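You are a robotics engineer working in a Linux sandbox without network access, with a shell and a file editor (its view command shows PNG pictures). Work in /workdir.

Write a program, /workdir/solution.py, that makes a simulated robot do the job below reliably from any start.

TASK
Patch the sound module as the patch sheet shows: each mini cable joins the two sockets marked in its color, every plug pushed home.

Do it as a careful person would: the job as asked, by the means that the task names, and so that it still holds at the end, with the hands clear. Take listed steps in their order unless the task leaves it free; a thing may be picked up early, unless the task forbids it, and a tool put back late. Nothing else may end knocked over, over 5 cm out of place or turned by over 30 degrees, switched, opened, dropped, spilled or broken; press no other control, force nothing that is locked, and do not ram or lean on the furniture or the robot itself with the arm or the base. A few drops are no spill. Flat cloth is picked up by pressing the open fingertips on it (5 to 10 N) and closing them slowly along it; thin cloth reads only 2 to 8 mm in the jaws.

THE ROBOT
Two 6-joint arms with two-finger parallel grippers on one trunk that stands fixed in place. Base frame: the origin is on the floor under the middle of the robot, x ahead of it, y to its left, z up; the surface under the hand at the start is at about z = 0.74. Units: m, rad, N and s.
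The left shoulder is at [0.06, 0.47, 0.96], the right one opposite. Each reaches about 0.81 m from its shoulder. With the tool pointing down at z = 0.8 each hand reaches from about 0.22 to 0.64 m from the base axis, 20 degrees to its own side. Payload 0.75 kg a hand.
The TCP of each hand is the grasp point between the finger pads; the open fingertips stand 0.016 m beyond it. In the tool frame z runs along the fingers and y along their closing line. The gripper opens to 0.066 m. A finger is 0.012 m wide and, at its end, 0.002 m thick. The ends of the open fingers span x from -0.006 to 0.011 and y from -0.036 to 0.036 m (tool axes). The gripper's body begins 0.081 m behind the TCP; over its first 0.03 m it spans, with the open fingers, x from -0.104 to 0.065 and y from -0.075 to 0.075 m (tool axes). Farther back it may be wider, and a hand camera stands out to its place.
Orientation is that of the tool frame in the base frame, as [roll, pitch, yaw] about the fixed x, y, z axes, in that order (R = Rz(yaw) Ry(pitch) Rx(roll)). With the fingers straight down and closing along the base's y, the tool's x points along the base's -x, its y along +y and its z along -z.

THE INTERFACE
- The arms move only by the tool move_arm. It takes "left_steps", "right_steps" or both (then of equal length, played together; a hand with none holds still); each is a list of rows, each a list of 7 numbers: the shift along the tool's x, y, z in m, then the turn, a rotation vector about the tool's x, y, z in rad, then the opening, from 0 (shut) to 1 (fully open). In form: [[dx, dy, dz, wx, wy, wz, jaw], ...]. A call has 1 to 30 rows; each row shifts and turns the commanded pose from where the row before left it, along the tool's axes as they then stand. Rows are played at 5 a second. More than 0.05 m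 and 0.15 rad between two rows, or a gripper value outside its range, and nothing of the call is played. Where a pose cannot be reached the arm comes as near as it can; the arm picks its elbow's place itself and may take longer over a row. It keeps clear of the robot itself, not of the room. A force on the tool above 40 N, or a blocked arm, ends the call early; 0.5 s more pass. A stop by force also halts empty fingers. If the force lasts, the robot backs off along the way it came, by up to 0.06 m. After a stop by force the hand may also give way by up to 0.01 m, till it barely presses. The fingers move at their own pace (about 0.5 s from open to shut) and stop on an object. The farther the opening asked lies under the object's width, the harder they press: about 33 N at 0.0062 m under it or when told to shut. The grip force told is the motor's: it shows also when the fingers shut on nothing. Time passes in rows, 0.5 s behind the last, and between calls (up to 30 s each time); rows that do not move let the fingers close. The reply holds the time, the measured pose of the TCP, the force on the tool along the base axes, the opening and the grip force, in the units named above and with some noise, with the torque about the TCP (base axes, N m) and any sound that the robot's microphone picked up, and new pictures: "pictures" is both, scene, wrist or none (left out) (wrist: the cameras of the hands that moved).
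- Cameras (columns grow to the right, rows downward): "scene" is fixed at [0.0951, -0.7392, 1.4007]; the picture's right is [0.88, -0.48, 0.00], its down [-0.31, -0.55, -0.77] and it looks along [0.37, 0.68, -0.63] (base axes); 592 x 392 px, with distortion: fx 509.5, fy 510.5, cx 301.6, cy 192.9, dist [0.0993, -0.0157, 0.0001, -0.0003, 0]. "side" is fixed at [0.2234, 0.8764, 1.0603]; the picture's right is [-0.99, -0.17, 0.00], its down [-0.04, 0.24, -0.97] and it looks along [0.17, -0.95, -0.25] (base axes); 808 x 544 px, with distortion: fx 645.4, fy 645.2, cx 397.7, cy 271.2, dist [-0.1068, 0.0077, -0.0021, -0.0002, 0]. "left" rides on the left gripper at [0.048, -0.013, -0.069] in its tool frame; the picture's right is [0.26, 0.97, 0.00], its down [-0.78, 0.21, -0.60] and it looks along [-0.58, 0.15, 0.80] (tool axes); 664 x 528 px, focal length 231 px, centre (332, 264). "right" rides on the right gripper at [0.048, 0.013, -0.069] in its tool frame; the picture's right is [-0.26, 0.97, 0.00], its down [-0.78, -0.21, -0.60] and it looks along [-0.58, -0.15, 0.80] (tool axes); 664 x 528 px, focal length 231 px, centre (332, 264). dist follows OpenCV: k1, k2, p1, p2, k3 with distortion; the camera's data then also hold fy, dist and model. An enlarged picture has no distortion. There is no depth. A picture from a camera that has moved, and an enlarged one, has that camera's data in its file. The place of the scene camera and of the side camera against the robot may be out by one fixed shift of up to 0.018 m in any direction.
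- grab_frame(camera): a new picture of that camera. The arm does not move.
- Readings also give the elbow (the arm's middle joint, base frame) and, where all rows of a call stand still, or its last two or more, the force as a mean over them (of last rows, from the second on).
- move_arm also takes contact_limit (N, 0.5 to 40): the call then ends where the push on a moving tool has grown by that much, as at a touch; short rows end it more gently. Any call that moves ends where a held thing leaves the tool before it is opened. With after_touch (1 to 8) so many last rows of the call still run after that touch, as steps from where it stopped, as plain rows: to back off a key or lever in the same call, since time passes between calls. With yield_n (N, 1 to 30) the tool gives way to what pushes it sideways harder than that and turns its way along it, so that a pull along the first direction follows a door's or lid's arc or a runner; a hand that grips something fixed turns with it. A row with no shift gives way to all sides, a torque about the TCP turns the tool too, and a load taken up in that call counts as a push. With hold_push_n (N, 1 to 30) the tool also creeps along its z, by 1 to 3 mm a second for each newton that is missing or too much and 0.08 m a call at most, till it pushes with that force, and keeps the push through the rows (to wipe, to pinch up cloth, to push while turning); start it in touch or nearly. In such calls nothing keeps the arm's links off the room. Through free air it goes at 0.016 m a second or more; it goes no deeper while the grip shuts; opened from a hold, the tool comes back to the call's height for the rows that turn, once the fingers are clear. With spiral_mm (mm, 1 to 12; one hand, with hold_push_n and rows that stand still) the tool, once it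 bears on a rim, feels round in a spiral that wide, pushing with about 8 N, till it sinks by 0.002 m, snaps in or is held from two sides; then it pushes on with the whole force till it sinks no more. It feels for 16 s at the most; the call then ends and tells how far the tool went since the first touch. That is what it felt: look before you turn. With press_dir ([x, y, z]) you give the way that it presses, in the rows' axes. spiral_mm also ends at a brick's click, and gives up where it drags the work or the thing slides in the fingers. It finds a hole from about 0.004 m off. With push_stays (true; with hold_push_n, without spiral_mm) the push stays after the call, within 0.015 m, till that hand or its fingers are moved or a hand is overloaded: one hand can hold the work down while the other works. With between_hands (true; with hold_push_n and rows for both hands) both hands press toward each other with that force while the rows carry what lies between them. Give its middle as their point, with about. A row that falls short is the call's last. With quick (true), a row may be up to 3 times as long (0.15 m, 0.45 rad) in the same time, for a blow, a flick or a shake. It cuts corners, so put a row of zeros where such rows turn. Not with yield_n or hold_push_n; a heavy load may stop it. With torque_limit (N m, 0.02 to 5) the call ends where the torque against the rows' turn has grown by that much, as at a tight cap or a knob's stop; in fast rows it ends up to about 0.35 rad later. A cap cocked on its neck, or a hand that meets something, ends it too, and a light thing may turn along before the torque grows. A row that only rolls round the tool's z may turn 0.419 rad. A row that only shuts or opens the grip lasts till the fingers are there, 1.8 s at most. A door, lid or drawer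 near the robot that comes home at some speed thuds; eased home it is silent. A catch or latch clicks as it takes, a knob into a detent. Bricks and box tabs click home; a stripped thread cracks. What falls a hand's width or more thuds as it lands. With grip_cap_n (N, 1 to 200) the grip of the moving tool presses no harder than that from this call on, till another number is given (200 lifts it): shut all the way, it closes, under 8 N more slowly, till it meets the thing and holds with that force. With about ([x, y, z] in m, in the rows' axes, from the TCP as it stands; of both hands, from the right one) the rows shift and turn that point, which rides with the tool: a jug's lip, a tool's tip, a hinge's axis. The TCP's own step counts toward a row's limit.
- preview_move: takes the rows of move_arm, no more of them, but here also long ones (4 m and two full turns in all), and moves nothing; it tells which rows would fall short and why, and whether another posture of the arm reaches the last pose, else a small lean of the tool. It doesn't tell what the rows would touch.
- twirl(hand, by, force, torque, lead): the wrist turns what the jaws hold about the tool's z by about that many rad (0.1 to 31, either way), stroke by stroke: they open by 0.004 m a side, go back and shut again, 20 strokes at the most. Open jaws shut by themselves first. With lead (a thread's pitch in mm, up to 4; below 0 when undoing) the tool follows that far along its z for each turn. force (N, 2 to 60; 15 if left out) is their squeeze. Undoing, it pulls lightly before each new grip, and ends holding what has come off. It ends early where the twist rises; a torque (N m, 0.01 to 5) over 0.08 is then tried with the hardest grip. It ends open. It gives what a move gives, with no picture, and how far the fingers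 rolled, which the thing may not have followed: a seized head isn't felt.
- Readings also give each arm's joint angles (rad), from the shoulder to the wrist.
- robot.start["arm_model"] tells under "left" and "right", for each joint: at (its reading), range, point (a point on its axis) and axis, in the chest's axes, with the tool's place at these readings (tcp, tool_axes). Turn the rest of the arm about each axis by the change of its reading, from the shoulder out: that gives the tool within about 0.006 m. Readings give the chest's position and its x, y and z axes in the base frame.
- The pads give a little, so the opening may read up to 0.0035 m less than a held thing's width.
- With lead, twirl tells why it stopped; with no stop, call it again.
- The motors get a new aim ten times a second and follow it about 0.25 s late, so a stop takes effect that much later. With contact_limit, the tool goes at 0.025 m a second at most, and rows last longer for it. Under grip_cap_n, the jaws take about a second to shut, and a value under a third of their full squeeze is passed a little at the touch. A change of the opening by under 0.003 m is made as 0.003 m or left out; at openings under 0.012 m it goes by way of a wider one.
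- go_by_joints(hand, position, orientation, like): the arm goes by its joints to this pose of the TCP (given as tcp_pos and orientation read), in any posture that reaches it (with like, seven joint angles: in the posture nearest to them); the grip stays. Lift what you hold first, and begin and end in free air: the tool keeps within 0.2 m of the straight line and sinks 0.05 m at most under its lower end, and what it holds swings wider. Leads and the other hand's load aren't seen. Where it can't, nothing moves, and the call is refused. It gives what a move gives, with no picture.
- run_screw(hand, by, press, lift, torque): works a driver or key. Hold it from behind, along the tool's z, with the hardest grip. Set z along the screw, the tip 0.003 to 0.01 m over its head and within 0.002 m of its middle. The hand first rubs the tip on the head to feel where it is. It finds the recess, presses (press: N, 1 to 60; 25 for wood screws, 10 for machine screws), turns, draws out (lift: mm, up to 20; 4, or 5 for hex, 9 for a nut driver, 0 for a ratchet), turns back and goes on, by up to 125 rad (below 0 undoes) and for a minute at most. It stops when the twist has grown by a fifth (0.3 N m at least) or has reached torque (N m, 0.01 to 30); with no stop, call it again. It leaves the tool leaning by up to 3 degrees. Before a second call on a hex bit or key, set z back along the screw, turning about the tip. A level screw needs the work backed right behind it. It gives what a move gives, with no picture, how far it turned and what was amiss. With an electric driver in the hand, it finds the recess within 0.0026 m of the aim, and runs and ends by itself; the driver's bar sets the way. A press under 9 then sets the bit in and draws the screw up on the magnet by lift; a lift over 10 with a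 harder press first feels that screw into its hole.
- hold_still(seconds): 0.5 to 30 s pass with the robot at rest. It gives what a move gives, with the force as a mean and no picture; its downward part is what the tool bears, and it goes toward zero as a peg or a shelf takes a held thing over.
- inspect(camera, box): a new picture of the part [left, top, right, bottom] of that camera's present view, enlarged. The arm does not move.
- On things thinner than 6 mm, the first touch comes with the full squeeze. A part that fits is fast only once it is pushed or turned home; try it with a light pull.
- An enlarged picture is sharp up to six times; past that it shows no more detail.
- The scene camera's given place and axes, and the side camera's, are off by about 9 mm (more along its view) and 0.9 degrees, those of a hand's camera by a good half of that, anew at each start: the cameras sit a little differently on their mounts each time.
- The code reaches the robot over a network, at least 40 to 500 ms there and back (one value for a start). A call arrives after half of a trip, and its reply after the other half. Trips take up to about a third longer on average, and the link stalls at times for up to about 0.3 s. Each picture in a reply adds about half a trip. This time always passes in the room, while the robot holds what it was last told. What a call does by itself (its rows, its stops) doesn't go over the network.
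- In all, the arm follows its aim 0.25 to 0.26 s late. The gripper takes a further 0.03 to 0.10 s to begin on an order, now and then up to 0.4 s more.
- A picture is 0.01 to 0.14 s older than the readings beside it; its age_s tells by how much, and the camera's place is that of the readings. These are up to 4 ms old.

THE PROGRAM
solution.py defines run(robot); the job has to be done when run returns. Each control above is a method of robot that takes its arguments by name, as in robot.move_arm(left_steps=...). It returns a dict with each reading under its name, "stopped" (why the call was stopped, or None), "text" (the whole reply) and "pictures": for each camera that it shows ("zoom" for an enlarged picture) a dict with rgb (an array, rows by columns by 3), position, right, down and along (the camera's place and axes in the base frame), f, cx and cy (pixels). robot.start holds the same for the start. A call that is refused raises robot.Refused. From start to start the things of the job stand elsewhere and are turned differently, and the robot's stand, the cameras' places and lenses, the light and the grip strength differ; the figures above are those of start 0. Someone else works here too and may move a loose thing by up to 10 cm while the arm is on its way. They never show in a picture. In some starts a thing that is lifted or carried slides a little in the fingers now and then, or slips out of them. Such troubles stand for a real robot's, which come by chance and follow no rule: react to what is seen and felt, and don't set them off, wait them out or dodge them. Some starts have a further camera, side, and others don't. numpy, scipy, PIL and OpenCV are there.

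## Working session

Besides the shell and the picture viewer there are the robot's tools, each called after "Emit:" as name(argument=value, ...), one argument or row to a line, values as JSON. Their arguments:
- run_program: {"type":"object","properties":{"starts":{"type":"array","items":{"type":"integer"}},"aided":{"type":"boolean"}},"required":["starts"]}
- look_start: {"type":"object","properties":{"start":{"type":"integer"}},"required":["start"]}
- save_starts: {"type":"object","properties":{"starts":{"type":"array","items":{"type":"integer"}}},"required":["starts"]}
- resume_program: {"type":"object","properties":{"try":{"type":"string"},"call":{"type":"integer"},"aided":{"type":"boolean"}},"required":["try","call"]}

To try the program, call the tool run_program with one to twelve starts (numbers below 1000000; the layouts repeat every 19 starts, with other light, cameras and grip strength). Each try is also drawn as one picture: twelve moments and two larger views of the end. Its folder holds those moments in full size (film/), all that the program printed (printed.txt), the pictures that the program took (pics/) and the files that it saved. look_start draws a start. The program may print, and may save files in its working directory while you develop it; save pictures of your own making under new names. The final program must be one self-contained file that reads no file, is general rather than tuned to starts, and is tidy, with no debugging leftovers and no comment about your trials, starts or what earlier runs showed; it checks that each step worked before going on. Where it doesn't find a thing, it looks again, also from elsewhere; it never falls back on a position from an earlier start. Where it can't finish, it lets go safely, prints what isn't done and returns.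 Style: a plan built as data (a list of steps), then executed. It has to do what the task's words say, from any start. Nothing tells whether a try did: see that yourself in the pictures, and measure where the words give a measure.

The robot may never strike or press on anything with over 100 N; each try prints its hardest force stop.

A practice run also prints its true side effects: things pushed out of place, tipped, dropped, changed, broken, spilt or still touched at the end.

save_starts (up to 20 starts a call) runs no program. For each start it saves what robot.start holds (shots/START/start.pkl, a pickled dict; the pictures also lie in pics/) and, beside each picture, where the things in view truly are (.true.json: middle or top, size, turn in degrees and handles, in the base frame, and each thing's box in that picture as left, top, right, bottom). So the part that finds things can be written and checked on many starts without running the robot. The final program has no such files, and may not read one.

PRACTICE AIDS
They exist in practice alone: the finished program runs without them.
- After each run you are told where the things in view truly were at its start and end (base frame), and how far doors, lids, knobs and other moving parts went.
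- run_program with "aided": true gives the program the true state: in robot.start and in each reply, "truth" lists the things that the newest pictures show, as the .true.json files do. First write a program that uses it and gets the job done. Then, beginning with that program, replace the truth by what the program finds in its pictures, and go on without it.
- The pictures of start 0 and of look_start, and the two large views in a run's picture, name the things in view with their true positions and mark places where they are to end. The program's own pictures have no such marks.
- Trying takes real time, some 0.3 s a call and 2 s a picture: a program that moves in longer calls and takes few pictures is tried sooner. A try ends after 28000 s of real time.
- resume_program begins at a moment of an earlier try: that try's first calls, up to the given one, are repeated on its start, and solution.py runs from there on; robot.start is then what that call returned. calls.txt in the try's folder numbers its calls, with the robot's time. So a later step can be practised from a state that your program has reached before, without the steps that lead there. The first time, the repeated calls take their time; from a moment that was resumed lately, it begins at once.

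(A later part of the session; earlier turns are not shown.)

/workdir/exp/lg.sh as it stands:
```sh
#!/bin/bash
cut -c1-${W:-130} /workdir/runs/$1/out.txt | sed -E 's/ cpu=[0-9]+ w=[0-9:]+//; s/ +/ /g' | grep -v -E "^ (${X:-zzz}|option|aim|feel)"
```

```bash
cd /workdir && cat src/j_socket.py src/k_job.py src/l_run.py
```

```text
# ---------------------------------------------------------------- plugging in

End = collections.namedtuple("End", "arm socket hold cost")
# The pin's tip hovers over the panel; depths at which it is in the mouth, surely inside, at the spring, and home.
HOVER, IN_MOUTH, INSIDE, AT_SPRING, HOME = 0.009, 0.0008, 0.004, 0.008, 0.0125
OVERLOOK = shift((-0.055, 0, 0.08))
# How far beyond the hole to aim, try after try: a picture tells distances least well.
AIMS = np.array([-0.3, -0.3, -1.5, 0.9, -0.3, -2.7, 2.1]) / 1000
# Once the tip has landed, row by row: the further depth that is asked, and a wiggle of the hand's roll.
WIGGLE = np.transpose([np.linspace(0, 0.004, 9), 0.05 * np.sin(np.arange(9) * np.pi / 2)])


def stations(seats):
    """Where a hand passes that plugs in: at its seat, over it, and on its way back."""
    return np.array([seats, OVERLOOK @ seats, retracted(seats, 0.03), shift(0.07 * Z) @ retracted(seats, 0.03)])


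class Patching:
    """Puts a cable's pins into their sockets and pushes them home, while the other hand minds the other end."""

    def __init__(self, rig, handling):
        self.rig, self.handling, self.world, self.arms = rig, handling, rig.world, rig.arms
        self.order = ()
        self.panel_seen = {}  # for each arm, the panel's pose as its camera last saw it

    # ---- which hand, which socket

    def seats(self, arm, socket, held, standing=None):
        """Tool poses that have a held plug home in a socket, and their costs; other plugs are standing in some sockets."""
        headings = np.arange(-110, 111, 5) * DEG
        poses = upright(held, self.world.socket(socket), PIN, headings)
        joints, margins = arm.solve(stations(poses))
        standing = set(self.world.entered if standing is None else standing) - {socket}
        gaps = self.world.gaps(arm, joints, 0.02, self.world.boxes(standing)).min(0)
        # A push is commanded well below the seat, and the robot refuses commands near its own body.
        gaps = np.c_[gaps, self.world.gaps(arm, arm.solve(shift(-0.06 * Z) @ poses)[0], 0.02, BODY)]
        return poses, (2 * crowding(gaps, 0.025).sum(1) + 3 * cramp((margins.min(0) + 0.05) / 1.75)
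                       + 0.5 * (headings - joints[0, :, 0]) ** 2 + 0.3 * headings ** 2)

    def end(self, arm, socket, standing=None):
        """A cable's end for one hand and one socket, with the best hold and that hold's cost."""
        return min((End(arm, socket, hold, self.seats(arm, socket, hold.plug(), standing)[1].min()) for hold in INSERTS),
                   key=lambda end: end.cost + 6 * end.hold.angle)

    def share_out(self, sockets, standing=None):
        """A cable's two ends: the left socket goes to the left hand."""
        return [self.end(arm, socket, standing) for arm, socket in zip(self.arms, sorted(sockets, key=lambda socket: socket[::-1]))]

    def open_ends(self, colour):
        """The ends of a cable that are not yet home; a last one stays with the hand that holds it."""
        ends = [end for end in self.share_out(self.world.wiring[colour]) if end.socket not in self.world.seated]
        holders = [arm for arm in self.rig.holders() if arm.grip.colour == colour]
        if len(ends) == 1 and holders and ends[0].socket not in self.world.entered:
            return [self.end(holders[0], ends[0].socket)]
        return ends

    def choose_order(self):
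        """Sort the cables from left to right and from the back, unless another order leaves the hands much more room."""
        wiring = self.world.wiring
        plain = sorted(wiring, key=lambda colour: max((column, -row) for row, column in wiring[colour]))

        @functools.cache
        def cost(colour, earlier):
            ends = self.share_out(wiring[colour], [socket for other in earlier for socket in wiring[other]])
            return sum(end.cost ** 2 for end in ends) + 4 * (colour != plain[len(earlier)])

        self.order = min(itertools.permutations(plain),
                         key=lambda order: sum(cost(colour, frozenset(order[:k])) for k, colour in enumerate(order)))
        print('   order', self.order)  # DEV

    def ready(self, end):
        """Whether a hand holds its plug so that it can put it into its socket; less will do once the other plug is home."""
        arm, grip = end.arm, end.arm.grip
        if not grip:
            return False
        leeway = LEEWAY if self.world.seated.intersection(self.world.wiring[grip.colour]) else 1
        cost = self.seats(arm, end.socket, grip.plug @ shift((PIN - AT_SPRING) * Z))[1].min()
        return grip.misfit(arm.side) < leeway and cost < leeway * (end.cost + 8)

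    def take_ends(self, colour):
        """Pass the held cable between the hands till both are ready."""
        for _ in range(4):
            unready = [end for end in self.open_ends(colour) if not self.ready(end)]
            if not unready:
                return self.handling.spread()
            end = min(unready, key=lambda end: (bool(end.arm.grip), end.arm.pose[2, 3]))
            self.handling.take_hanging(end.arm, end.hold)
        raise Trouble("the plugs sit badly in the hands")

    def pick_last(self, colour):
        """Pick up the loose plug of a cable whose other plug is home."""
        (end,) = self.open_ends(colour)
        self.handling.pick(colour, {arm: min(self.end(arm, end.socket).cost, 8) for arm in self.arms})
        if not self.ready(*self.open_ends(colour)):
            raise Trouble(f"the last {colour} plug sits badly in the hand")

    # ---- over the socket

    def seat_costs(self, end, standing=None):
        """Poses in which an end is nearly home as its hand holds it, or is to hold it, and their costs."""
        held = end.arm.grip.plug if end.arm.grip else end.hold.plug()
        return self.seats(end.arm, end.socket, held @ shift(max(0, PIN - clearance(held, end.arm.side)) * Z), standing)

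    def leaning(self, arm, socket, offsets, costs, further):
        """Joints that hold a plug at an offset from a socket, leaning away from the robot, so that the slack falls there."""
        which, headings, leans = combinations(np.arange(len(offsets)), np.arange(-90, 91, 15) * DEG, np.array([35, 25, 15, 0]) * DEG)
        turns = rotation(arm.side * level(offsets[which]) * leans[:, None])
        poses = frame(turns, self.world.socket(socket) + offsets[which]) @ upright(arm.grip.plug, np.zeros(3), PLUG_MIDDLE, headings)
        costs = costs[which] - 3 * leans + (headings + arm.side * 40 * DEG) ** 2
        return self.rig.cheapest(arm, poses, costs, "its place over the module", further=further)

    def waiting(self, arm, end, postures):
        """Joints that keep the cable's other end beside a hand that passes through these postures to plug its end in."""
        bearings, rises = combinations(np.arange(60, 121, 15) * DEG, np.array([0.1, 0.125, 0.15]))
        offsets = about(Z, arm.side * bearings)[..., 0] * np.sqrt((CABLE_REACH - 0.015) ** 2 - rises[:, None] ** 2) + np.outer(rises + 0.02, Z)
        return self.leaning(arm, end.socket, offsets, abs(bearings - 85 * DEG) + 10 * rises,
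                            lambda joints: 8 * crowding(gap_between((arm, end.arm), (joints, postures[:, None])).min(0), 0.06))

    def hover(self, end, sibling):
        """Bring a hand over its socket and find the panel; sibling is the socket for the cable's other end."""
        arm, other = end.arm, self.rig.other(end.arm)
        poses, costs = self.seat_costs(end)
        if costs.min() == np.inf:
            raise Trouble(f"the {arm.name} hand cannot reach its socket")
        postures = arm.solve(stations(poses[(costs + self.rig.whim * self.rig.chance.normal(size=len(costs))).argmin()]))[0]
        print('   hover', costs.min().round(2), postures[0].round(2))  # DEV
        arm.jaw = 0 if arm.grip else NARROW / FULL_OPENING
        goals = {arm: postures[1], other: self.waiting(other, end, postures) if other.grip else other.home}
        if arm.grip and sibling in self.world.seated:
            offset = self.world.socket(end.socket) - self.world.socket(sibling) + 0.095 * Z
            over = self.leaning(arm, sibling, offset[None], np.zeros(1), lambda joints: abs(joints - postures[1]).max(1))
            self.rig.route({arm: over, other: goals.pop(other)})
        self.rig.route(goals)
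        self.see_panel(arm, end.socket)

    def see_panel(self, arm, socket):
        """Find the panel afresh in a wide picture, if need be from farther back; notices when the module has been moved."""
        marks = [(PANEL.dot(seated) + 0.014 * Z, self.world.entered[seated]) for seated in self.world.seated]
        for spread in (0.05, 0.15):
            picture = self.rig.look(arm, self.world.socket(socket) + 0.02 * Z, 0.3 + spread)
            guesses = frame(about(X, np.array([0, 4, -4]) * DEG)) @ inverse(picture.pose) @ self.world.panel
            sightings = (PANEL.find(picture, guess, spread, marks) for guess in guesses)
            seen = next((seen for seen in sightings if seen is not None), None)
            if seen is not None:
                self.panel_seen[arm] = picture.pose @ seen
                print('   panel', ((self.panel_seen[arm] - self.world.panel)[:3, 3] * 1e3).round(1), PANEL.last[1], round(PANEL.last[2], 2))  # DEV
                if length(carry(self.panel_seen[arm], PANEL.dot(socket)) - self.world.socket(socket)) < 0.04:
                    return
                self.world.place_panel([levelled(picture.pose, seen)])
                raise Trouble("the module has moved")
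            print('   panel not seen')  # DEV
            self.rig.withdraw(arm, 0.05)
        raise Trouble("the panel was not seen")

    def at_socket(self, arm, socket):
        """The tool's pose relative to a socket, as the panel was last seen."""
        return inverse(self.panel_seen[arm] @ shift(PANEL.dot(socket))) @ arm.pose

    def see_socket(self, arm, socket, held):
        """A close picture of a socket and of a plug that is held so; the panel is found in it afresh."""
        target = (carry(self.panel_seen[arm], PANEL.dot(socket)) + carry(arm.pose, on_axis(held, 0.005))) / 2
        for size, spread in ((0.14, 0.015), (0.3, 0.02)):
            picture = self.rig.look(arm, target, size)
            seen = PANEL.find(picture, inverse(picture.pose) @ self.panel_seen[arm], spread)
            if seen is not None:
                self.panel_seen[arm] = picture.pose @ seen
                return picture
        raise Trouble("the panel was lost from sight")

    def pin(self, arm, socket):
        """The held plug's frame relative to its socket, as both were last seen."""
        return self.at_socket(arm, socket) @ arm.grip.plug

    def see_pin(self, arm, socket):
        """The frame, relative to its socket, of a held plug whose tip is in the open, from a new picture."""
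        if not fit_grip(arm, self.see_socket(arm, socket, arm.grip.plug)):
            self.handling.see_grip(arm)
        p = self.pin(arm, socket); print('   pin', (p[:3, 3] * 1e3).round(1), np.degrees(p[:2, 2]).round(1), PANEL.last[1], round(PANEL.last[2], 2), arm.force, len(arm.grip.sightings))  # DEV
        return self.pin(arm, socket)

    def see_standing(self, arm, socket, colour, held):
        """How deep the plug that should stand in a socket is in it, by the line of sight to its rim; None if none is seen."""
        picture = self.see_socket(arm, socket, held)
        camera = self.at_socket(arm, socket) @ arm.mount
        ranges = np.array([0.002 * X, 0.002 * Y, 0.008 * Z, 0.15 * X, 0.15 * Y]) @ camera[:3, :3]
        plug, merit = fit_plug(picture, picture.likeness(colour), inverse(camera) @ plug_frame(np.zeros(3), -Z, AT_SPRING), ranges, False)
        plug, eye = camera @ plug, camera[:3, 3]
        sight = near_rim(plug, eye) - eye
        depth = PIN - eye[2] - sight[2] * (length(eye[:2]) - BARREL_RADIUS) / length(sight[:2])
        print('   standing', round(merit, 2), (plug[:3, 3] * 1e3).round(1), np.degrees(plug[:2, 2]).round(1), 'rim', round(depth * 1e3, 1), 'held', ((self.at_socket(arm, socket) @ held)[:3, 3] * 1e3).round(1), arm.force)  # DEV
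        return depth if merit > 0.65 and length(on_axis(plug, PIN)[:2]) < 0.006 and length(plug[:2, 2]) < 20 * DEG else None

    def bring(self, arm, socket, held, height):
        """Move the hand so that a plug which is held so stands square, with its tip at a height over the socket."""
        plug, way = arm.pose @ held, height * Z - (self.at_socket(arm, socket) @ held)[:3, 3]
        turn = frame(aligning(plug[:3, 2], -self.panel_seen[arm][:3, 2]), plug[:3, 3] + self.world.panel[:3, :3] @ way)
        self.rig.straight(arm, turn @ shift(-plug[:3, 3]) @ arm.pose, pace=0.4)
        self.panel_seen[arm] = shift((self.world.panel - self.panel_seen[arm])[:3, :3] @ way) @ self.panel_seen[arm]

    def line_up(self, arm, socket):
        """By sight, bring the pin's tip a little over the socket with the plug square to the panel."""
        for height in (0.03, HOVER, HOVER, HOVER):
            self.bring(arm, socket, arm.grip.plug, height)
            pin = self.see_pin(arm, socket)
            if arm.grip.misfit(arm.side) > LEEWAY:
                self.handling.see_grip(arm)
            if arm.grip.misfit(arm.side) > LEEWAY:
                raise Trouble(f"the {arm.grip.colour} plug has shifted in the {arm.name} hand")
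            if length(pin[:3, 3] - HOVER * Z) < 0.005 and length(pin[:2, 2]) < 2.5 * DEG:
                return

    # ---- into the socket

    def steering(self, arm):
        """Joint turns that move the pin's tip.

        First for a metre along each of the panel's axes, by the shoulder and the wrist; then for a metre down by
        the shoulder alone, and how far that takes the tip aside. The other joints rest, and so add no play.
        """
        tip, rear = ((arm.slopes(point) @ self.world.panel[:3, :3]).T for point in on_axis(arm.grip.plug, np.array([0, 0.003])))
        down = SHOULDER / -tip[2, 1]
        return np.linalg.pinv(np.vstack([tip * (SHOULDER + WRIST), (rear - tip) * WRIST]))[:, :3], down, tip @ down + Z

    def peck(self, arm, socket, aim):
        """Aim the tip with the wrist, land it with the shoulder alone, and wiggle it in."""
        for left in range(6, -1, -1):
            way = aim - self.pin(arm, socket)[:3, 3]
            steer, down, drift = self.steering(arm)
            turns = steer @ way
            height, miss = min(-way[2], turns[1] / down[1]), length((way + drift * way[2])[:2])
            print('      aim', ((way + drift * way[2])[:2] * 1e3).round(1), round(height * 1e3, 1), (turns * 1e3).round(1), arm.looseness[1].round(2))  # DEV
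            if not left or (miss < 0.0008 and height > 0.0035):
                break
            if height > 0.0035:
                self.rig.nudge(arm, np.outer((0.5, 1), turns * WRIST))
            else:  # up, and a little down again to take up the shoulder's play
                self.rig.nudge(arm, np.outer(height - HOVER - np.array([0.002, 0.002, 0]), down))
            self.see_pin(arm, socket)
        landing = down * (0.0015 - way[2])
        self.rig.nudge(arm, np.vstack([0.6 * landing, landing + WIGGLE @ (steer @ -Z, np.eye(6)[5])]), free=False)

    def drive(self, arm, socket, depth, force):
        """Push the pin toward a depth in its socket, with the fingers centred over that; tells whether it snapped in."""
        pin = self.pin(arm, socket)
        way = np.r_[-0.7 * on_axis(pin, 0.03)[:2].clip(-0.004, 0.004), min(0, -depth - pin[2, 3])]
        poses = shift(np.outer((0.4, 0.8, 1, 1, 1, 1, 1), self.world.panel[:3, :3] @ way)) @ arm.pose
        reply = self.rig.press(arm, poses, force * np.array([0.25, 0.6, 1, 1, 1, 0.5, 0]))
        print('   drive', force, "snap" in reply["text"], (way * 1e3).round(1), arm.force)  # DEV
        return "snap" in reply["text"]

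    def enter(self, end):
        """Get the pin into its socket, as far as it goes freely. Once it is hidden, the grip that was seen before counts."""
        arm, socket, grip, error = end.arm, end.socket, end.arm.grip, np.zeros(3)
        self.line_up(arm, socket)
        for beyond in AIMS:
            sight = self.at_socket(arm, socket)[:3, :3] @ (grip.plug - arm.mount)[:3, 3]
            print('    try', beyond * 1e3, (error * 1e3).round(1))  # DEV
            self.peck(arm, socket, beyond * level(sight) + error)
            depth, pin = self.see_standing(arm, socket, grip.colour, grip.plug), self.pin(arm, socket)
            if pin[2, 3] > -IN_MOUTH:
                # The tip rests on the panel, so its seen height shows how far its distance is misjudged.
                error = 0.7 * min(pin[2, 3], 0.0008) * sight / sight[2]
            elif length(pin[:2, 3]) < 0.0035 and (pin[2, 3] > -1.1 * INSIDE or length(on_axis(pin, 0.03)[:2]) > 0.0015):
                self.drive(arm, socket, AT_SPRING, 5)
                depth, pin = self.see_standing(arm, socket, grip.colour, grip.plug), self.pin(arm, socket)
            if pin[2, 3] < -INSIDE and length(pin[:2, 3]) < 0.0045 and (depth is None or depth > INSIDE / 2):
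                self.world.entered[socket], grip.socket = grip.colour, socket
                self.world.panel[:2, 3] += (carry(arm.pose, grip.plug[:3, 3]) - self.world.socket(socket))[:2] / 2
                return
            if length(pin[:2, 2]) > 5 * DEG or length(pin[:2, 3]) > 0.009 or pin[2, 3] < -INSIDE / 2:
                self.rig.straight(arm, shift(0.012 * Z) @ arm.pose, pace=0.3)
                self.line_up(arm, socket)
        raise Trouble(f"the {grip.colour} plug did not find its socket")

    def take_standing(self, end):
        """Grip a plug that stands in its socket."""
        arm, socket, held = end.arm, end.socket, end.hold.plug()
        colour, short = self.world.entered[socket], shift(0.022 * Z) @ held
        self.bring(arm, socket, short, -AT_SPRING)
        depth = self.see_standing(arm, socket, colour, short)
        if depth is None:
            self.world.forget(socket)
            raise Trouble(f"the {colour} plug no longer stands in its socket")
        for _ in range(4):
            self.bring(arm, socket, held, -depth)
            self.see_socket(arm, socket, held)
            plug = inverse(self.at_socket(arm, socket)) @ plug_frame(np.zeros(3), -Z, depth)
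            print('   regrip', ((on_axis(plug, 0.03) - on_axis(held, 0.03)) * 1e3).round(1))  # DEV
            if length(on_axis(plug, 0.03) - on_axis(held, 0.03)) < 0.0025:
                break
        self.handling.shut(arm, colour, end.hold)
        arm.grip.plug, arm.grip.socket = plug, socket

    def push_home(self, end):
        """Push the entered plug till it snaps in, and let go of it. One that jams is gripped anew: it rights itself."""
        arm, socket = end.arm, end.socket
        colour = self.world.entered[socket]
        if arm.grip and clearance(arm.grip.plug, arm.side) < PIN - 0.002:
            self.drive(arm, socket, AT_SPRING, 5)
            self.handling.let_go(arm)
        for force in (30, 34, 37):
            if not arm.grip:
                self.take_standing(end)
            depth = PIN if self.drive(arm, socket, PIN, force) else self.see_standing(arm, socket, colour, arm.grip.plug)
            if depth is None or depth < INSIDE / 2:
                arm.grip.socket = None
                self.world.forget(socket)
                raise Trouble(f"the {colour} plug has left its socket")
            if depth > HOME:
                self.world.seated.add(socket)
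                self.see_standing(arm, socket, colour, arm.grip.plug)  # DEV
                self.handling.let_go(arm)
                self.rig.withdraw(arm, 0.03)
                return self.rig.straight(arm, shift(0.07 * Z) @ arm.pose)
            if depth > 1.5 * INSIDE:
                self.handling.let_go(arm)
        raise Trouble(f"the {colour} plug did not go home")

    def plug_in(self, colour):
        """Plug in one more end of a cable: one that is under way, or else the more awkward one."""
        sockets = self.world.wiring[colour]

        def urgency(end):
            misfit = end.arm.grip.misfit(end.arm.side) if end.arm.grip else 0
            return end.socket in self.world.entered, self.seat_costs(end, [*self.world.entered, *sockets])[1].min() + 4 * misfit

        end = max(self.open_ends(colour), key=urgency)
        if not (end.arm.grip and end.arm.grip.socket):
            self.hover(end, sockets[1 - sockets.index(end.socket)])
        if end.socket not in self.world.entered:
            self.enter(end)
        self.push_home(end)


# -------------------------------------------------------------------- the job

Step = collections.namedtuple("Step", "subject action arguments", defaults=[()])
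PATIENCE = 12


class Job:
    """Builds the plan from the present state of things, and anew after every trouble."""

    def __init__(self, robot):
        self.world = World()
        self.rig = Rig(robot, self.world)
        self.arms = self.rig.arms
        self.survey = Survey(self.rig)
        self.handling = Handling(self.rig, self.survey)
        self.patching = Patching(self.rig, self.handling)
        self.troubles = collections.Counter()

    def cable_steps(self, colour):
        """The steps that are left for one cable."""
        handling, patching = self.handling, self.patching
        ends = patching.open_ends(colour)
        loose = [end for end in ends if end.socket not in self.world.entered]
        held = any(arm.grip.colour == colour for arm in self.rig.holders())
        steps = [Step(colour, patching.plug_in, [colour])] * (len(ends) - len(loose))
        if len(loose) == 2:
            if not held:
                steps += [Step(colour, handling.pick_up, [colour])]
            if not (held and all(map(patching.ready, loose))):
                steps += [Step(colour, patching.take_ends, [colour])]
        elif loose and not (held and patching.ready(*loose)):
            steps += [Step(colour, handling.put_down)] * held + [Step(colour, patching.pick_last, [colour])]
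        return steps + [Step(colour, patching.plug_in, [colour])] * len(loose)

    def plan(self):
        """The steps that are left; what has given too much trouble is left out."""
        if not self.patching.order:
            steps = [Step("survey", action) for action in
                     (self.survey.find_module, self.survey.read_sheet, self.survey.find_cables, self.patching.choose_order)]
        else:
            steps = [step for colour in self.patching.order for step in self.cable_steps(colour)]
        return [step for step in steps if self.troubles[step.subject] < PATIENCE]

    def recover(self, subject):
        """Get the hands clear of whatever went wrong, and see what they still hold; now and then, begin the cable anew."""
        for arm in self.arms:
            low = arm.pose[2, 3] < PANEL_Z + 0.07
            if arm.grip and not arm.grip.socket:
                if low:
                    self.rig.straight(arm, shift(0.04 * Z) @ arm.pose, pace=0.35)
                self.rig.set_jaw(arm, 0, grip_cap_n=200)
                self.handling.see_grip(arm)
            elif not arm.grip and (low or arm.jaw == 0 or self.rig.other(arm).grip):
                self.rig.set_jaw(arm, max(NARROW, arm.opening), grip_cap_n=200)
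                self.rig.withdraw(arm, 0.06)
        count = self.troubles[subject]
        if count >= PATIENCE or (count % 4 == 0 and subject not in self.world.entered.values()):
            self.handling.put_down()

    def perform(self, steps):
        """Carry steps out till one goes wrong."""
        for step in steps:
            self.rig.whim = 0.3 * min(self.troubles[step.subject], 4)
            try:
                step.action(*step.arguments)
            except (Trouble, self.rig.robot.Refused) as trouble:
                print(f"{step.subject}: {trouble}")
                self.troubles[step.subject] += 1
                for _ in range(3):
                    with contextlib.suppress(Trouble, self.rig.robot.Refused):
                        return self.recover(step.subject)
                return

    def finish(self):
        """Let go of everything, park the hands and tell what is not done."""
        self.perform([Step("parking", self.handling.put_down)])
        for arm in self.arms:
            arm.grip, arm.jaw = None, 1.0
        self.perform([Step("parking", self.rig.route, ({arm: arm.home for arm in self.arms},))])
        if not self.world.wiring:
            print("Not done: the module and its patch sheet could not be made out.")
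        for colour, sockets in self.world.wiring.items():
            if not all(socket in self.world.seated for socket in sockets):
                print(f"Not done: the {colour} cable is not patched.")


def run(robot):
    job = Job(robot)
    while plan := job.plan():
        job.perform(plan)
    job.finish()
```

```bash
cd /workdir && for s in 26 27; do echo "=== $s"; X="home|over|panel|try|pin" W=150 exp/lg.sh 030_start$s; done; cat dev/hook.py | head -90; cat exp/t50.py exp/t10.py
```

```text
=== 26
 order ('green', 'yellow', 'red', 'purple', 'blue', 'orange')
[8 t=9] pick green
 pick [0.41, inf, 0.39, inf] left [0.338 0.315 0.74 ] 85.0 0.031000000000000003
 touch 5.6 0.7549 [-7.5 3.9 23.9]
 neighbour 0.0144
 touch 4.5 0.7553 [-8. 2.6 8.6]
 shut 0.0098 [ 1.9 -0.6 -3.3]
 resting [0. 0. 0.001] 240 0.9 [ 0.4 0.4 -0.3 -0.7 0.4 0.1] 0.068
[27 t=40] swivel left
 swivel 43 0.0058 [ 2.6 7.1 12.2]
 grip 1.11 back 32.0 depth 3.9 [65.7 -0. ]
 swivel 47 0.006 [-5.1 5.1 11.7]
 grip 1.12 back 32.4 depth 5.2 [62.2 -0. ]
 swivel 49 0.0094 [-6.6 2.6 19.9]
 grip 1.16 back 31.9 depth 3.5 [63.4 -0.6]
[36 t=53] lift left
[39 t=66] take_hanging right
 approach -10 28 0.054 [ 1.28 0.11 1.65 -0.98 0.93 0.76] [0.44 0. 0.973] [ 0. -0. -1.]
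 approach -10 28 0.049 [ 1.2 0.26 1.42 -0.83 0.87 0.58] [0.427 0.029 1.001] [-0.05 0.02 -1. ]
 shut 0.0094 [-0.9 -1.1 0.1]
 grip 1.33 back 31.0 depth 10.8 [51.7 9.2]
[54 t=83] take_hanging left
[54 t=83] spread
 approach 20 -28 0.038 [-1.29 0.75 0.64 0.9 1.56 -0.28] [ 0.436 -0.008 0.991] [-0.02 0.33 -0.94]
green: the left hand cannot go straight there
[62 t=102] recover green
[63 t=103] recover green
[64 t=104] recover green
[65 t=105] take_hanging left
 approach 40 28 0.051 [-1.12 -0.03 1.77 0.72 0.67 -1.56] [0.44 0. 0.973] [ 0. -0. -1.]
 approach 0 35 0.023 [-0.79 0.47 0.89 -0.25 1.25 -0.17] [ 0.448 -0.008 0.992] [-0.03 0.41 -0.91]
 shut 0.0096 [ 2.8 -2.2 1.3]
 grip 1.3 back 34.1 depth 10.4 [47.9 4.6]
[78 t=122] spread
[79 t=127] hover ('right', (1, 2), 52)
 hover 4.17 [ 0.92 1.22 0.61 -0.09 0.41 -0.02]
[81 t=131] enter ('right', (1, 2), 52)
 grip 1.35 back 30.4 depth 9.0 [52.5 6.9]
 grip 1.26 back 30.8 depth 10.1 [51.8 6.9]
 grip 1.28 back 30.4 depth 9.2 [52.4 6.5]
 standing 1.26 [ 0.2 0.1 -2.5] [-1.2 -2.6] rim 2.0 held [ 0.6 1.1 -2.6] [-4.3 -8.5 3.3]
 drive 5 False [-0.3 -0.8 -5.4] [0.2 2. 4.4]
 standing 1.2 [-0. 0.2 -8.2] [-1.4 -2.9] rim 7.6 held [ 0.6 1.3 -8.2] [0.2 2. 4.4]
[91 t=141] push_home ('right', (1, 2), 52)
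 HEARD 92 heard: snap
 SHORT 92 n: row 3 (row 3: joint 2 at its end (1 is at the shoulder); short by 0.042 m and 0.07 rad)
 drive 30 True [-0.2 -0.8 -5.8] [5. 7.2 0.1]
 standing 1.13 [ 0.1 0.2 -14.5] [-0.4 -1. ] rim 14.3 held [ 0.4 1. -14.7] [5. 7.2 0.1]
[97 t=149] hover ('left', (1, 1), 48)
 hover 1.45 [-0.76 0.62 1.8 1.49 0.54 -2.11]
[100 t=156] enter ('left', (1, 1), 48)
 grip 1.17 back 32.9 depth 8.0 [54.1 1.9]
 grip 1.13 back 33.5 depth 8.8 [49.7 2.8]
 grip 1.08 back 33.4 depth 8.3 [49.6 2.9]
 grip 1.14 back 34.3 depth 11.2 [48.6 2.8]
 grip 1.12 back 33.1 depth 8.7 [59.2 -0. ]
 grip 1.11 back 33.5 depth 8.7 [49.6 2.6]
 grip 1.11 back 33.4 depth 8.8 [49.8 2.5]
 grip 1.15 back 34.3 depth 11.2 [48.8 2.8]
 standing 1.15 [-0.9 -0.5 -2.4] [-2.2 0.6] rim 2.4 held [ 1.6 -0.3 -2.8] [-0.8 2.1 2.7]
 drive 5 False [-0.7 0.5 -5.2] [0.1 0.4 3.7]
 standing 1.12 [-1.4 -0.3 -7.9] [-4.1 0.2] rim 7.7 held [ 1.1 0. -8. ] [0.1 0.4 3.7]
[120 t=175] push_home ('left', (1, 1), 48)
 drive 30 False [-0.3 0.3 -6. ] [-3.7 5. 4.3]
 standing 1.01 [ 0.6 0.2 -10.1] [2.4 0.2] rim 10.4 held [ 0.6 0.8 -13. ] [-3.7 5. 4.3]
[123 t=179] take_standing ('left', (1, 1), 48)
 standing 1.17 [-2.4 -0.6 -9.4] [-2.6 0.9] rim 10.1 held [ 0.4 0.6 -7. ] [ 3.2 -4. -2.9]
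 regrip [-0.1 2.1 0.2]
 shut 0.0094 [-1.4 -0.5 1.7]
 HEARD 129 heard: snap
 drive 34 True [-1.2 -0.7 -3.5] [-0.9 0.6 3.5]
 standing 0.86 [ -2.4 -0.1 -14. ] [-3.5 -0.8] rim 14.3 held [ -0.9 1.6 -16.9] [-0.9 0.6 3.5]
[133 t=189] pick red
 pick [inf, 0.47, inf, 0.51] right [ 0.366 -0.189 0.737] 85.0 0.031000000000000003
 touch 6.3 0.7526 [-7.5 -7.6 15.7]
 shut 0.0098 [ 2.6 3.1 -3.4]
 resting [0. 0. 0.004] 120 1.3 [-0.4 0.2 -0.1 0.8 0.2 -0.5] 0.142
[144 t=202] swivel right
 swivel 43 0.001 [ 2.6 -1.4 1.8]
 grip 1.13 back 34.1 depth 0.6 [81.1 -2.8]
 swivel 43 -0.0039 [ 0.1 -0.4 3.1]
 grip 1.11 back 34.8 depth 2.8 [68.5 -0.4]
 swivel 43 -0.004 [-4.3 -8. 13.4]
 grip 1.11 back 34.8 depth 2.6 [68.3 -0.1]
[153 t=214] lift right
[156 t=228] take_hanging left
 approach 0 28 0.051 [-0.58 0.03 1.69 -0.82 0.8 0.49] [0.44 0. 0.973] [ 0. -0. -1.]
 approach -20 14 0.033 [-0.61 0.58 0.86 -0.74 1.35 0.49] [ 0.434 -0.025 0.988] [-0.26 0.06 -0.96]
 shut 0.0096 [ 7. -6.7 2.4]
red: the left hand cannot go straight there
[171 t=245] recover red
 grip 1.17 back 33.5 depth 12.3 [42.8 6. ]
 grip 1.2 back 34.8 depth 2.7 [69.2 2.2]
[175 t=247] take_hanging right
[175 t=247] spread
 approach -20 -28 0.006 [0.8 0.62 0.66 0.39 1.49 0.54] [0.387 0.035 0.983] [-0.51 -0.26 -0.82]
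red: the right hand cannot go straight there
[185 t=268] recover red
 grip 1.12 back 33.6 depth 12.5 [43.5 3.8]
lf.track(arm, blend(arm.pose, pose, np.linspace(0, 1, 13)[1:]))}, pace, **options)
 ~~~~~~~~~~^^^^^^^^^^^^^^^^^^^^^^^^^^^^^^^^^^^^^^^^^^^^^^^^^^^^^^^
 File "solution.py", line 873, in track
 raise Trouble(f"the {arm.name} hand cannot go straight there")
<run_path>.Trouble: the right hand cannot go straight there

During handling of the above exception, another exception occurred:

Traceback (most recent call last):
 File "solution.py", line 878, in straight
 return self.play({arm: self.track(arm, blend(arm.pose, pose, np.linspace(0, 1, 13)[1:]))}, pace, **options)
 ~~~~~~~~~^^^^^^^^^^^^^^^^^^^^^^^^^^^^^^^^^^^^^^^^^^^^^^^^^^^^^^^^^^^^^^^^^^^^^^^^^^^^^^^^^^^^^^^^^^^
 File "solution.py", line 858, in play
 reply = self.command({arm: resampled(aim, way, marks) for arm, aim in aims.items()}, free=True, **options)
 File "solution.py", line 836, in command
 reply = self.read(self.robot.move_arm(**rows, **options))
 ~~~~~~~~~~~~~~~~~~~^^^^^^^^^^^^^^^^^^^
 File "solution.py", line 2035, in f
 if s.t > LIMIT: raise TimeoutError('dev limit')
 ^^^^^^^^^^^^^^^^^^^^^^^^^^^^^^^
TimeoutError: dev limit

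=== 27
 order ('green', 'yellow', 'purple', 'blue', 'red', 'orange')
[8 t=9] pick green
 pick [0.53, 8.32, 1.05, 14.32] left [0.395 0.126 0.732] 85.0 0.031000000000000003
 touch 6.2 0.7573 [-9.9 7.4 10.5]
 shut 0.0099 [ 2.5 -2.2 -2.8]
 resting [ 0. 0. -0.] 255 1.0 [ 0.3 0.1 0.2 -0.9 -0.1 0.2] 0.047
[18 t=30] swivel left
 swivel 43 0.0154 [-8.7 11.5 18.3]
 grip 1.03 back 32.3 depth 3.0 [69. -2.4]
 swivel 43 0.0154 [-5.1 4.3 8. ]
 grip 1.02 back 32.3 depth 3.1 [69.1 -2.5]
 swivel 43 0.0152 [-9.2 7.7 12.7]
 grip 0.98 back 32.0 depth 2.1 [67.1 -0.9]
[27 t=44] lift left
[30 t=59] take_hanging right
 approach 0 28 0.051 [ 1.43 -0.16 1.92 -0.87 0.83 0.57] [0.326 0. 0.973] [ 0. -0. -1.]
 approach 0 28 0.052 [ 1.37 -0.04 1.86 -0.93 0.71 0.6 ] [0.311 0.009 0.995] [ 0.03 0.02 -1. ]
 shut 0.0077 [0.1 2.4 0.8]
 grip 1.09 back 33.4 depth 15.9 [51.6 5.8]
[43 t=72] take_hanging left
[43 t=72] spread
 approach -40 14 0.033 [-0.69 0.67 0.66 -0.72 1.82 0.65] [0.323 0.021 0.982] [-0.2 0.33 -0.92]
 shut 0.0096 [ 5.2 -4.2 2. ]
 grip 1.03 back 34.8 depth 13.1 [47. 6.3]
[60 t=101] spread
[61 t=106] hover ('right', (1, 2), 48)
 hover 1.37 [ 1.08 0.59 1.92 -1.7 0.61 2.23]
[63 t=109] enter ('right', (1, 2), 48)
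 grip 1.18 back 32.5 depth 14.3 [55.3 4.4]
 grip 1.01 back 33.6 depth 16.9 [51. 2.1]
 grip 1.01 back 33.7 depth 17.1 [50.9 2.1]
 standing 1.0 [-0.9 -0. -2.6] [ 0.4 -1.9] rim 2.9 held [ 0.2 0.3 -2.3] [-0.3 -2.1 3.8]
 drive 5 False [ 1.6 -0.6 -5.7] [-3.1 -2.8 4.5]
 standing 0.95 [-1.1 0.2 -6.1] [-3.9 -1.9] rim 5.8 held [ 2.9 0.9 -6.2] [-3.1 -2.8 4.5]
[73 t=120] push_home ('right', (1, 2), 48)
 HEARD 74 heard: snap
 drive 30 True [-0.1 -0.9 -7.8] [-3. -1.8 0.1]
 standing 0.83 [ -0.5 -0.4 -14.6] [-3. -0.8] rim 14.2 held [ 3.2 -0.1 -15.5] [-3. -1.8 0.1]
[78 t=127] hover ('left', (1, 1), 48)
 hover 1.13 [-1.16 0.8 1.41 1.14 0.63 -1.78]
[81 t=134] enter ('left', (1, 1), 48)
 grip 1.04 back 33.6 depth 8.7 [48.7 5.2]
 grip 1.06 back 33.0 depth 7.5 [49.6 4.9]
 grip 1.06 back 33.0 depth 7.6 [49.7 5. ]
 standing 1.01 [-2.3 0.5 -2.1] [-5.1 0.7] rim 2.3 held [ 0.8 0.1 -3.3] [ 2.1 -0.8 2.8]
 drive 5 False [-1. 0.2 -4.7] [1.8 0.1 7.7]
 standing 1.04 [ 1.4 -0.3 -5.9] [-0.1 -0.9] rim 5.1 held [ 0.7 0.3 -5.8] [1.8 0.1 7.7]
[91 t=145] push_home ('left', (1, 1), 48)
 drive 30 False [-0.7 -0.1 -8.2] [ 0.5 -0.2 3.8]
 standing 0.98 [ -0.3 -0.1 -10.7] [-2.6 -1. ] rim 10.4 held [ 0.9 0.2 -11.5] [ 0.5 -0.2 3.8]
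[94 t=150] take_standing ('left', (1, 1), 48)
 standing 1.06 [-2.8 0.8 -9.6] [-5.3 2.4] rim 9.9 held [-1.4 2.8 -9.5] [ 1.8 -4.6 -3. ]
 regrip [0.4 1.7 0.1]
 shut 0.0096 [ 1.1 0.4 -0.8]
 HEARD 100 heard: snap
 drive 34 True [-0.3 0.2 -4.3] [-0.5 5.1 1.6]
 standing 0.8 [ -0.8 0.9 -14.4] [-1.8 1.5] rim 14.4 held [ -0.4 1.4 -18.3] [-0.5 5.1 1.6]
[104 t=161] pick red
 pick [inf, 0.37, inf, 4.33] right [ 0.344 -0.376 0.741] 85.0 0.031000000000000003
 touch 7.1 0.7563 [-3.5 -2.1 15. ]
 shut 0.0099 [ 0.7 0.1 -4.1]
 resting [0. 0. 0.] 180 0.8 [-0.1 0.6 -0.8 0.1 0.8 -0.1] 0.041
[115 t=174] swivel right
 swivel 43 0.006 [8.3 0.8 0.6]
 grip 1.0 back 32.9 depth 4.8 [67.2 1.3]
 swivel 47 0.0057 [-4.5 -0.2 8. ]
 grip 1.05 back 33.0 depth 5.0 [64.5 1.1]
 swivel 49 0.0077 [-6.9 -0.8 12.7]
 grip 1.08 back 33.1 depth 5.2 [64.5 1.1]
[124 t=185] lift right
[126 t=195] take_hanging left
 approach 0 28 0.051 [-0.68 -0.15 1.91 -0.87 0.82 0.57] [0.332 0. 0.973] [ 0. -0. -1.]
 approach 0 28 0.049 [-0.78 -0.07 1.87 -0.84 0.72 0.53] [0.325 0.012 0.989] [ 0.01 0.01 -1. ]
 shut 0.0093 [-2.1 1.8 1.1]
 grip 1.26 back 38.2 depth 13.6 [47.6 9.7]
[141 t=213] take_hanging right
[141 t=213] spread
 approach 30 -14 0.025 [ 0.77 0.58 0.71 0.67 1.77 -0.48] [ 0.297 -0.003 1.003] [-0.22 -0.36 -0.91]
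 shut 0.0093 [3.9 4.5 1.8]
 grip 1.17 back 33.9 depth 13.0 [43.9 -1.4]
[156 t=240] spread
[157 t=246] hover ('left', (0, 3), 48)
 hover 1.15 [-1.24 0.93 1.14 0.96 0.56 -1.49]
[159 t=250] enter ('left', (0, 3), 48)
 grip 1.22 back 36.9 depth 10.1 [50. 7.4]
 grip 1.23 back 37.0 depth 10.5 [49.9 7.2]
 grip 1.22 back 37.0 depth 10.5 [49.9 7.2]
 standing 1.17 [ 0.9 -0.7 -4.3] [ 0.7 -0.3] rim 3.9 held [ 1. -0.5 -4.2] [-1.1 3.1 3. ]
 drive 5 False [-0.3 0.4 -3.8] [1.3 1.8 5.7]
 standing 1.09 [ 0.1 -0.2 -8.3] [-1.1 0.4] rim 7.9 held [ 1. -0.1 -8.3] [1.3 1.8 5.7]
[169 t=262] push_home ('left', (0, 3), 48)
 drive 30 False [-0.3 0.2 -5.7] [ 2.6 -1.7 4.7]
 standing 0.96 [ -0.9 -0.1 -10.4] [-5.2 0.1] rim 9.8 held [ 2.9 -0.5 -12.5] [ 2.6 -1.7 4.7]
[172 t=267] take_standing ('left', (0, 3), 48)
 standing 1.21 [ 0.9 -0.4 -10.5] [-0.5 -0.3] rim 9.8 held [-0.9 1.3 -9.2] [ 1.8 -7.5 -3.3]
 regrip [0.8 1.3 2.6]
Traceback (most recent call last):
 File "solution.py", line 1877, in take_standing
 self.see_socket(arm, socket, held)
 ~~~~~~~~~~~~~~~^^^^^^^^^^^^^^^^^^^
 File "solution.py", line 1754, in see_socket
 picture = self.rig.look(arm, target, size)
 File "solution.py", line 1003, in look
 picture = Picture(self.robot.inspect(camera=arm.name, box=box)["pictures"]["zoom"])
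 ~~~~~~~~~~~~~~~~~~^^^^^^^^^^^^^^^^^^^^^^^^^^
 File "solution.py", line 2035, in f
 if s.t > LIMIT: raise TimeoutError('dev limit')
 ^^^^^^^^^^^^^^^^^^^^^^^^^^^^^^^
TimeoutError: dev limit

import pickle, traceback, time, sys, os
np.set_printoptions(precision=4, suppress=True, linewidth=190)
import builtins
def print(*a, **k):
    with open('out.txt', 'a') as f: builtins.print(*a, file=f, **k)
def snapshot(job):
    return dict(world=dict(vars(job.world)), lying=dict(job.survey.lying), order=job.patching.order, panel_seen={a.name: v for a, v in job.patching.panel_seen.items()}, dropped=dict(job.rig.dropped),
                arms=[{k: (dict(vars(v)) if k == 'grip' and v else v) for k, v in vars(a).items() if k != 'lens'} for a in job.arms])
LIMIT = 950
class Spy:
    def __init__(s, robot, n=0, start=None):
        s.r, s.n, s.job, s.start, s.Refused, s.t, s.cpu = robot, n, None, start or robot.start, robot.Refused, 0, 0
        pickle.dump(s.start, open('start.pkl', 'wb'))
    def __getattr__(s, name):
        def f(**kw):
            s.n += 1
            if s.t > LIMIT: raise TimeoutError('dev limit')
            r = getattr(s.r, name)(**kw)
            if 'time' in r: s.t = r['time']
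            if s.job:
                pickle.dump(dict(n=s.n, t=s.t, name=name, kw=kw, text=r['text'], truth=r.get('truth'), **snapshot(s.job)), open('log.pkl', 'ab'))
            if 'heard' in r['text']: print('   HEARD', s.n, r['text'][r['text'].index('heard'):][:60].split('\n')[0])
            if 'out of reach' in r['text']: print('   SHORT', s.n, r['text'][r['text'].index('out of reach'):][45:150].split('\n')[0])
            if r.get('stopped'): print('   STOPPED', s.n, r['stopped'][:200])
            return r
        return f
def traced(obj, spy, names):
    for name in names:
        def wrap(f, name=name):
            def g(*a, **k):
                print(f'[{spy.n} t={spy.t:.0f} cpu={time.process_time():.0f} w={time.strftime("%H:%M:%S")}] {name}', *[(x.arm.name, x.socket, round(float(x.hold.angle) / DEG)) if isinstance(x, End) else getattr(x, 'name', x) for x in a[:1] if isinstance(x, (str, End, Arm))])
                if name == 'pick' and spy.job.world.seated: spy.grab_frame(camera='scene')
                return f(*a, **k)
            return g
        if hasattr(obj, name): setattr(obj, name, wrap(getattr(obj, name)))
STEPS = ['take_standing', 'pick', 'swivel', 'lift', 'take_hanging', 'hover', 'spread', 'enter', 'push_home', 'recover', 'finish', 'put_down', 'check']
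def spied(spy):
    job = spy.job = Job(spy)
    for o in (job, job.handling, job.patching): traced(o, spy, STEPS)
    return job
def fresh(robot): return spied(Spy(robot))
def resumed(robot, run, n):
    d = '/workdir/runs/' + run + '/'
    job = spied(Spy(robot, n, pickle.load(open(d + 'start.pkl', 'rb'))))
    f = open(d + 'log.pkl', 'rb'); out = open('log.pkl', 'ab')
    while True:
        try: e = pickle.load(f)
        except EOFError: break
        if e['n'] > n: break
        pickle.dump(e, out)
    out.close()
    vars(job.world).update(e['world']); job.survey.lying = e['lying']; job.patching.order = e['order']; job.patching.panel_seen = {a: e['panel_seen'][a.name] for a in job.arms if a.name in (e['panel_seen'] or {})}
    for a, v in zip(job.arms, e['arms']):
        vars(a).update(v)
        if a.grip: g = Grip(None, None); vars(g).update(a.grip); a.grip = g
        if 'left_tcp_pos' in robot.start: a.read(robot.start)
    return job
def tb(): print(''.join(traceback.format_exception(sys.exc_info()[1], limit=-4))[-1200:])
from dv import *
ims=[]
for a in sys.argv[2:]:
    r,n=a.split(':'); f=glob.glob(f'/workdir/runs/{r}/pics/{n}_scene.png')[0]
    im=cv2.imread(f)[60:330,130:520]; im=cv2.resize(im,None,fx=1.6,fy=1.6,interpolation=cv2.INTER_CUBIC); text(im,a); ims.append(im)
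k=int(sys.argv[1]); mont(ims,k,1860//k)
from dv import *
ims=[]
for arg in sys.argv[2:]:
    run,ns=arg.split(':'); S=shots(run)
    for k in ns.split(','):
        n,e,f=next(x for x in S if x[0]>=int(k))
        im=cv2.imread(f); text(im,f"{run[-2:]} {n} {e['kw']['camera']}",24,.9); ims.append(im)
k=int(sys.argv[1]); mont(ims,k,1860//k)
```

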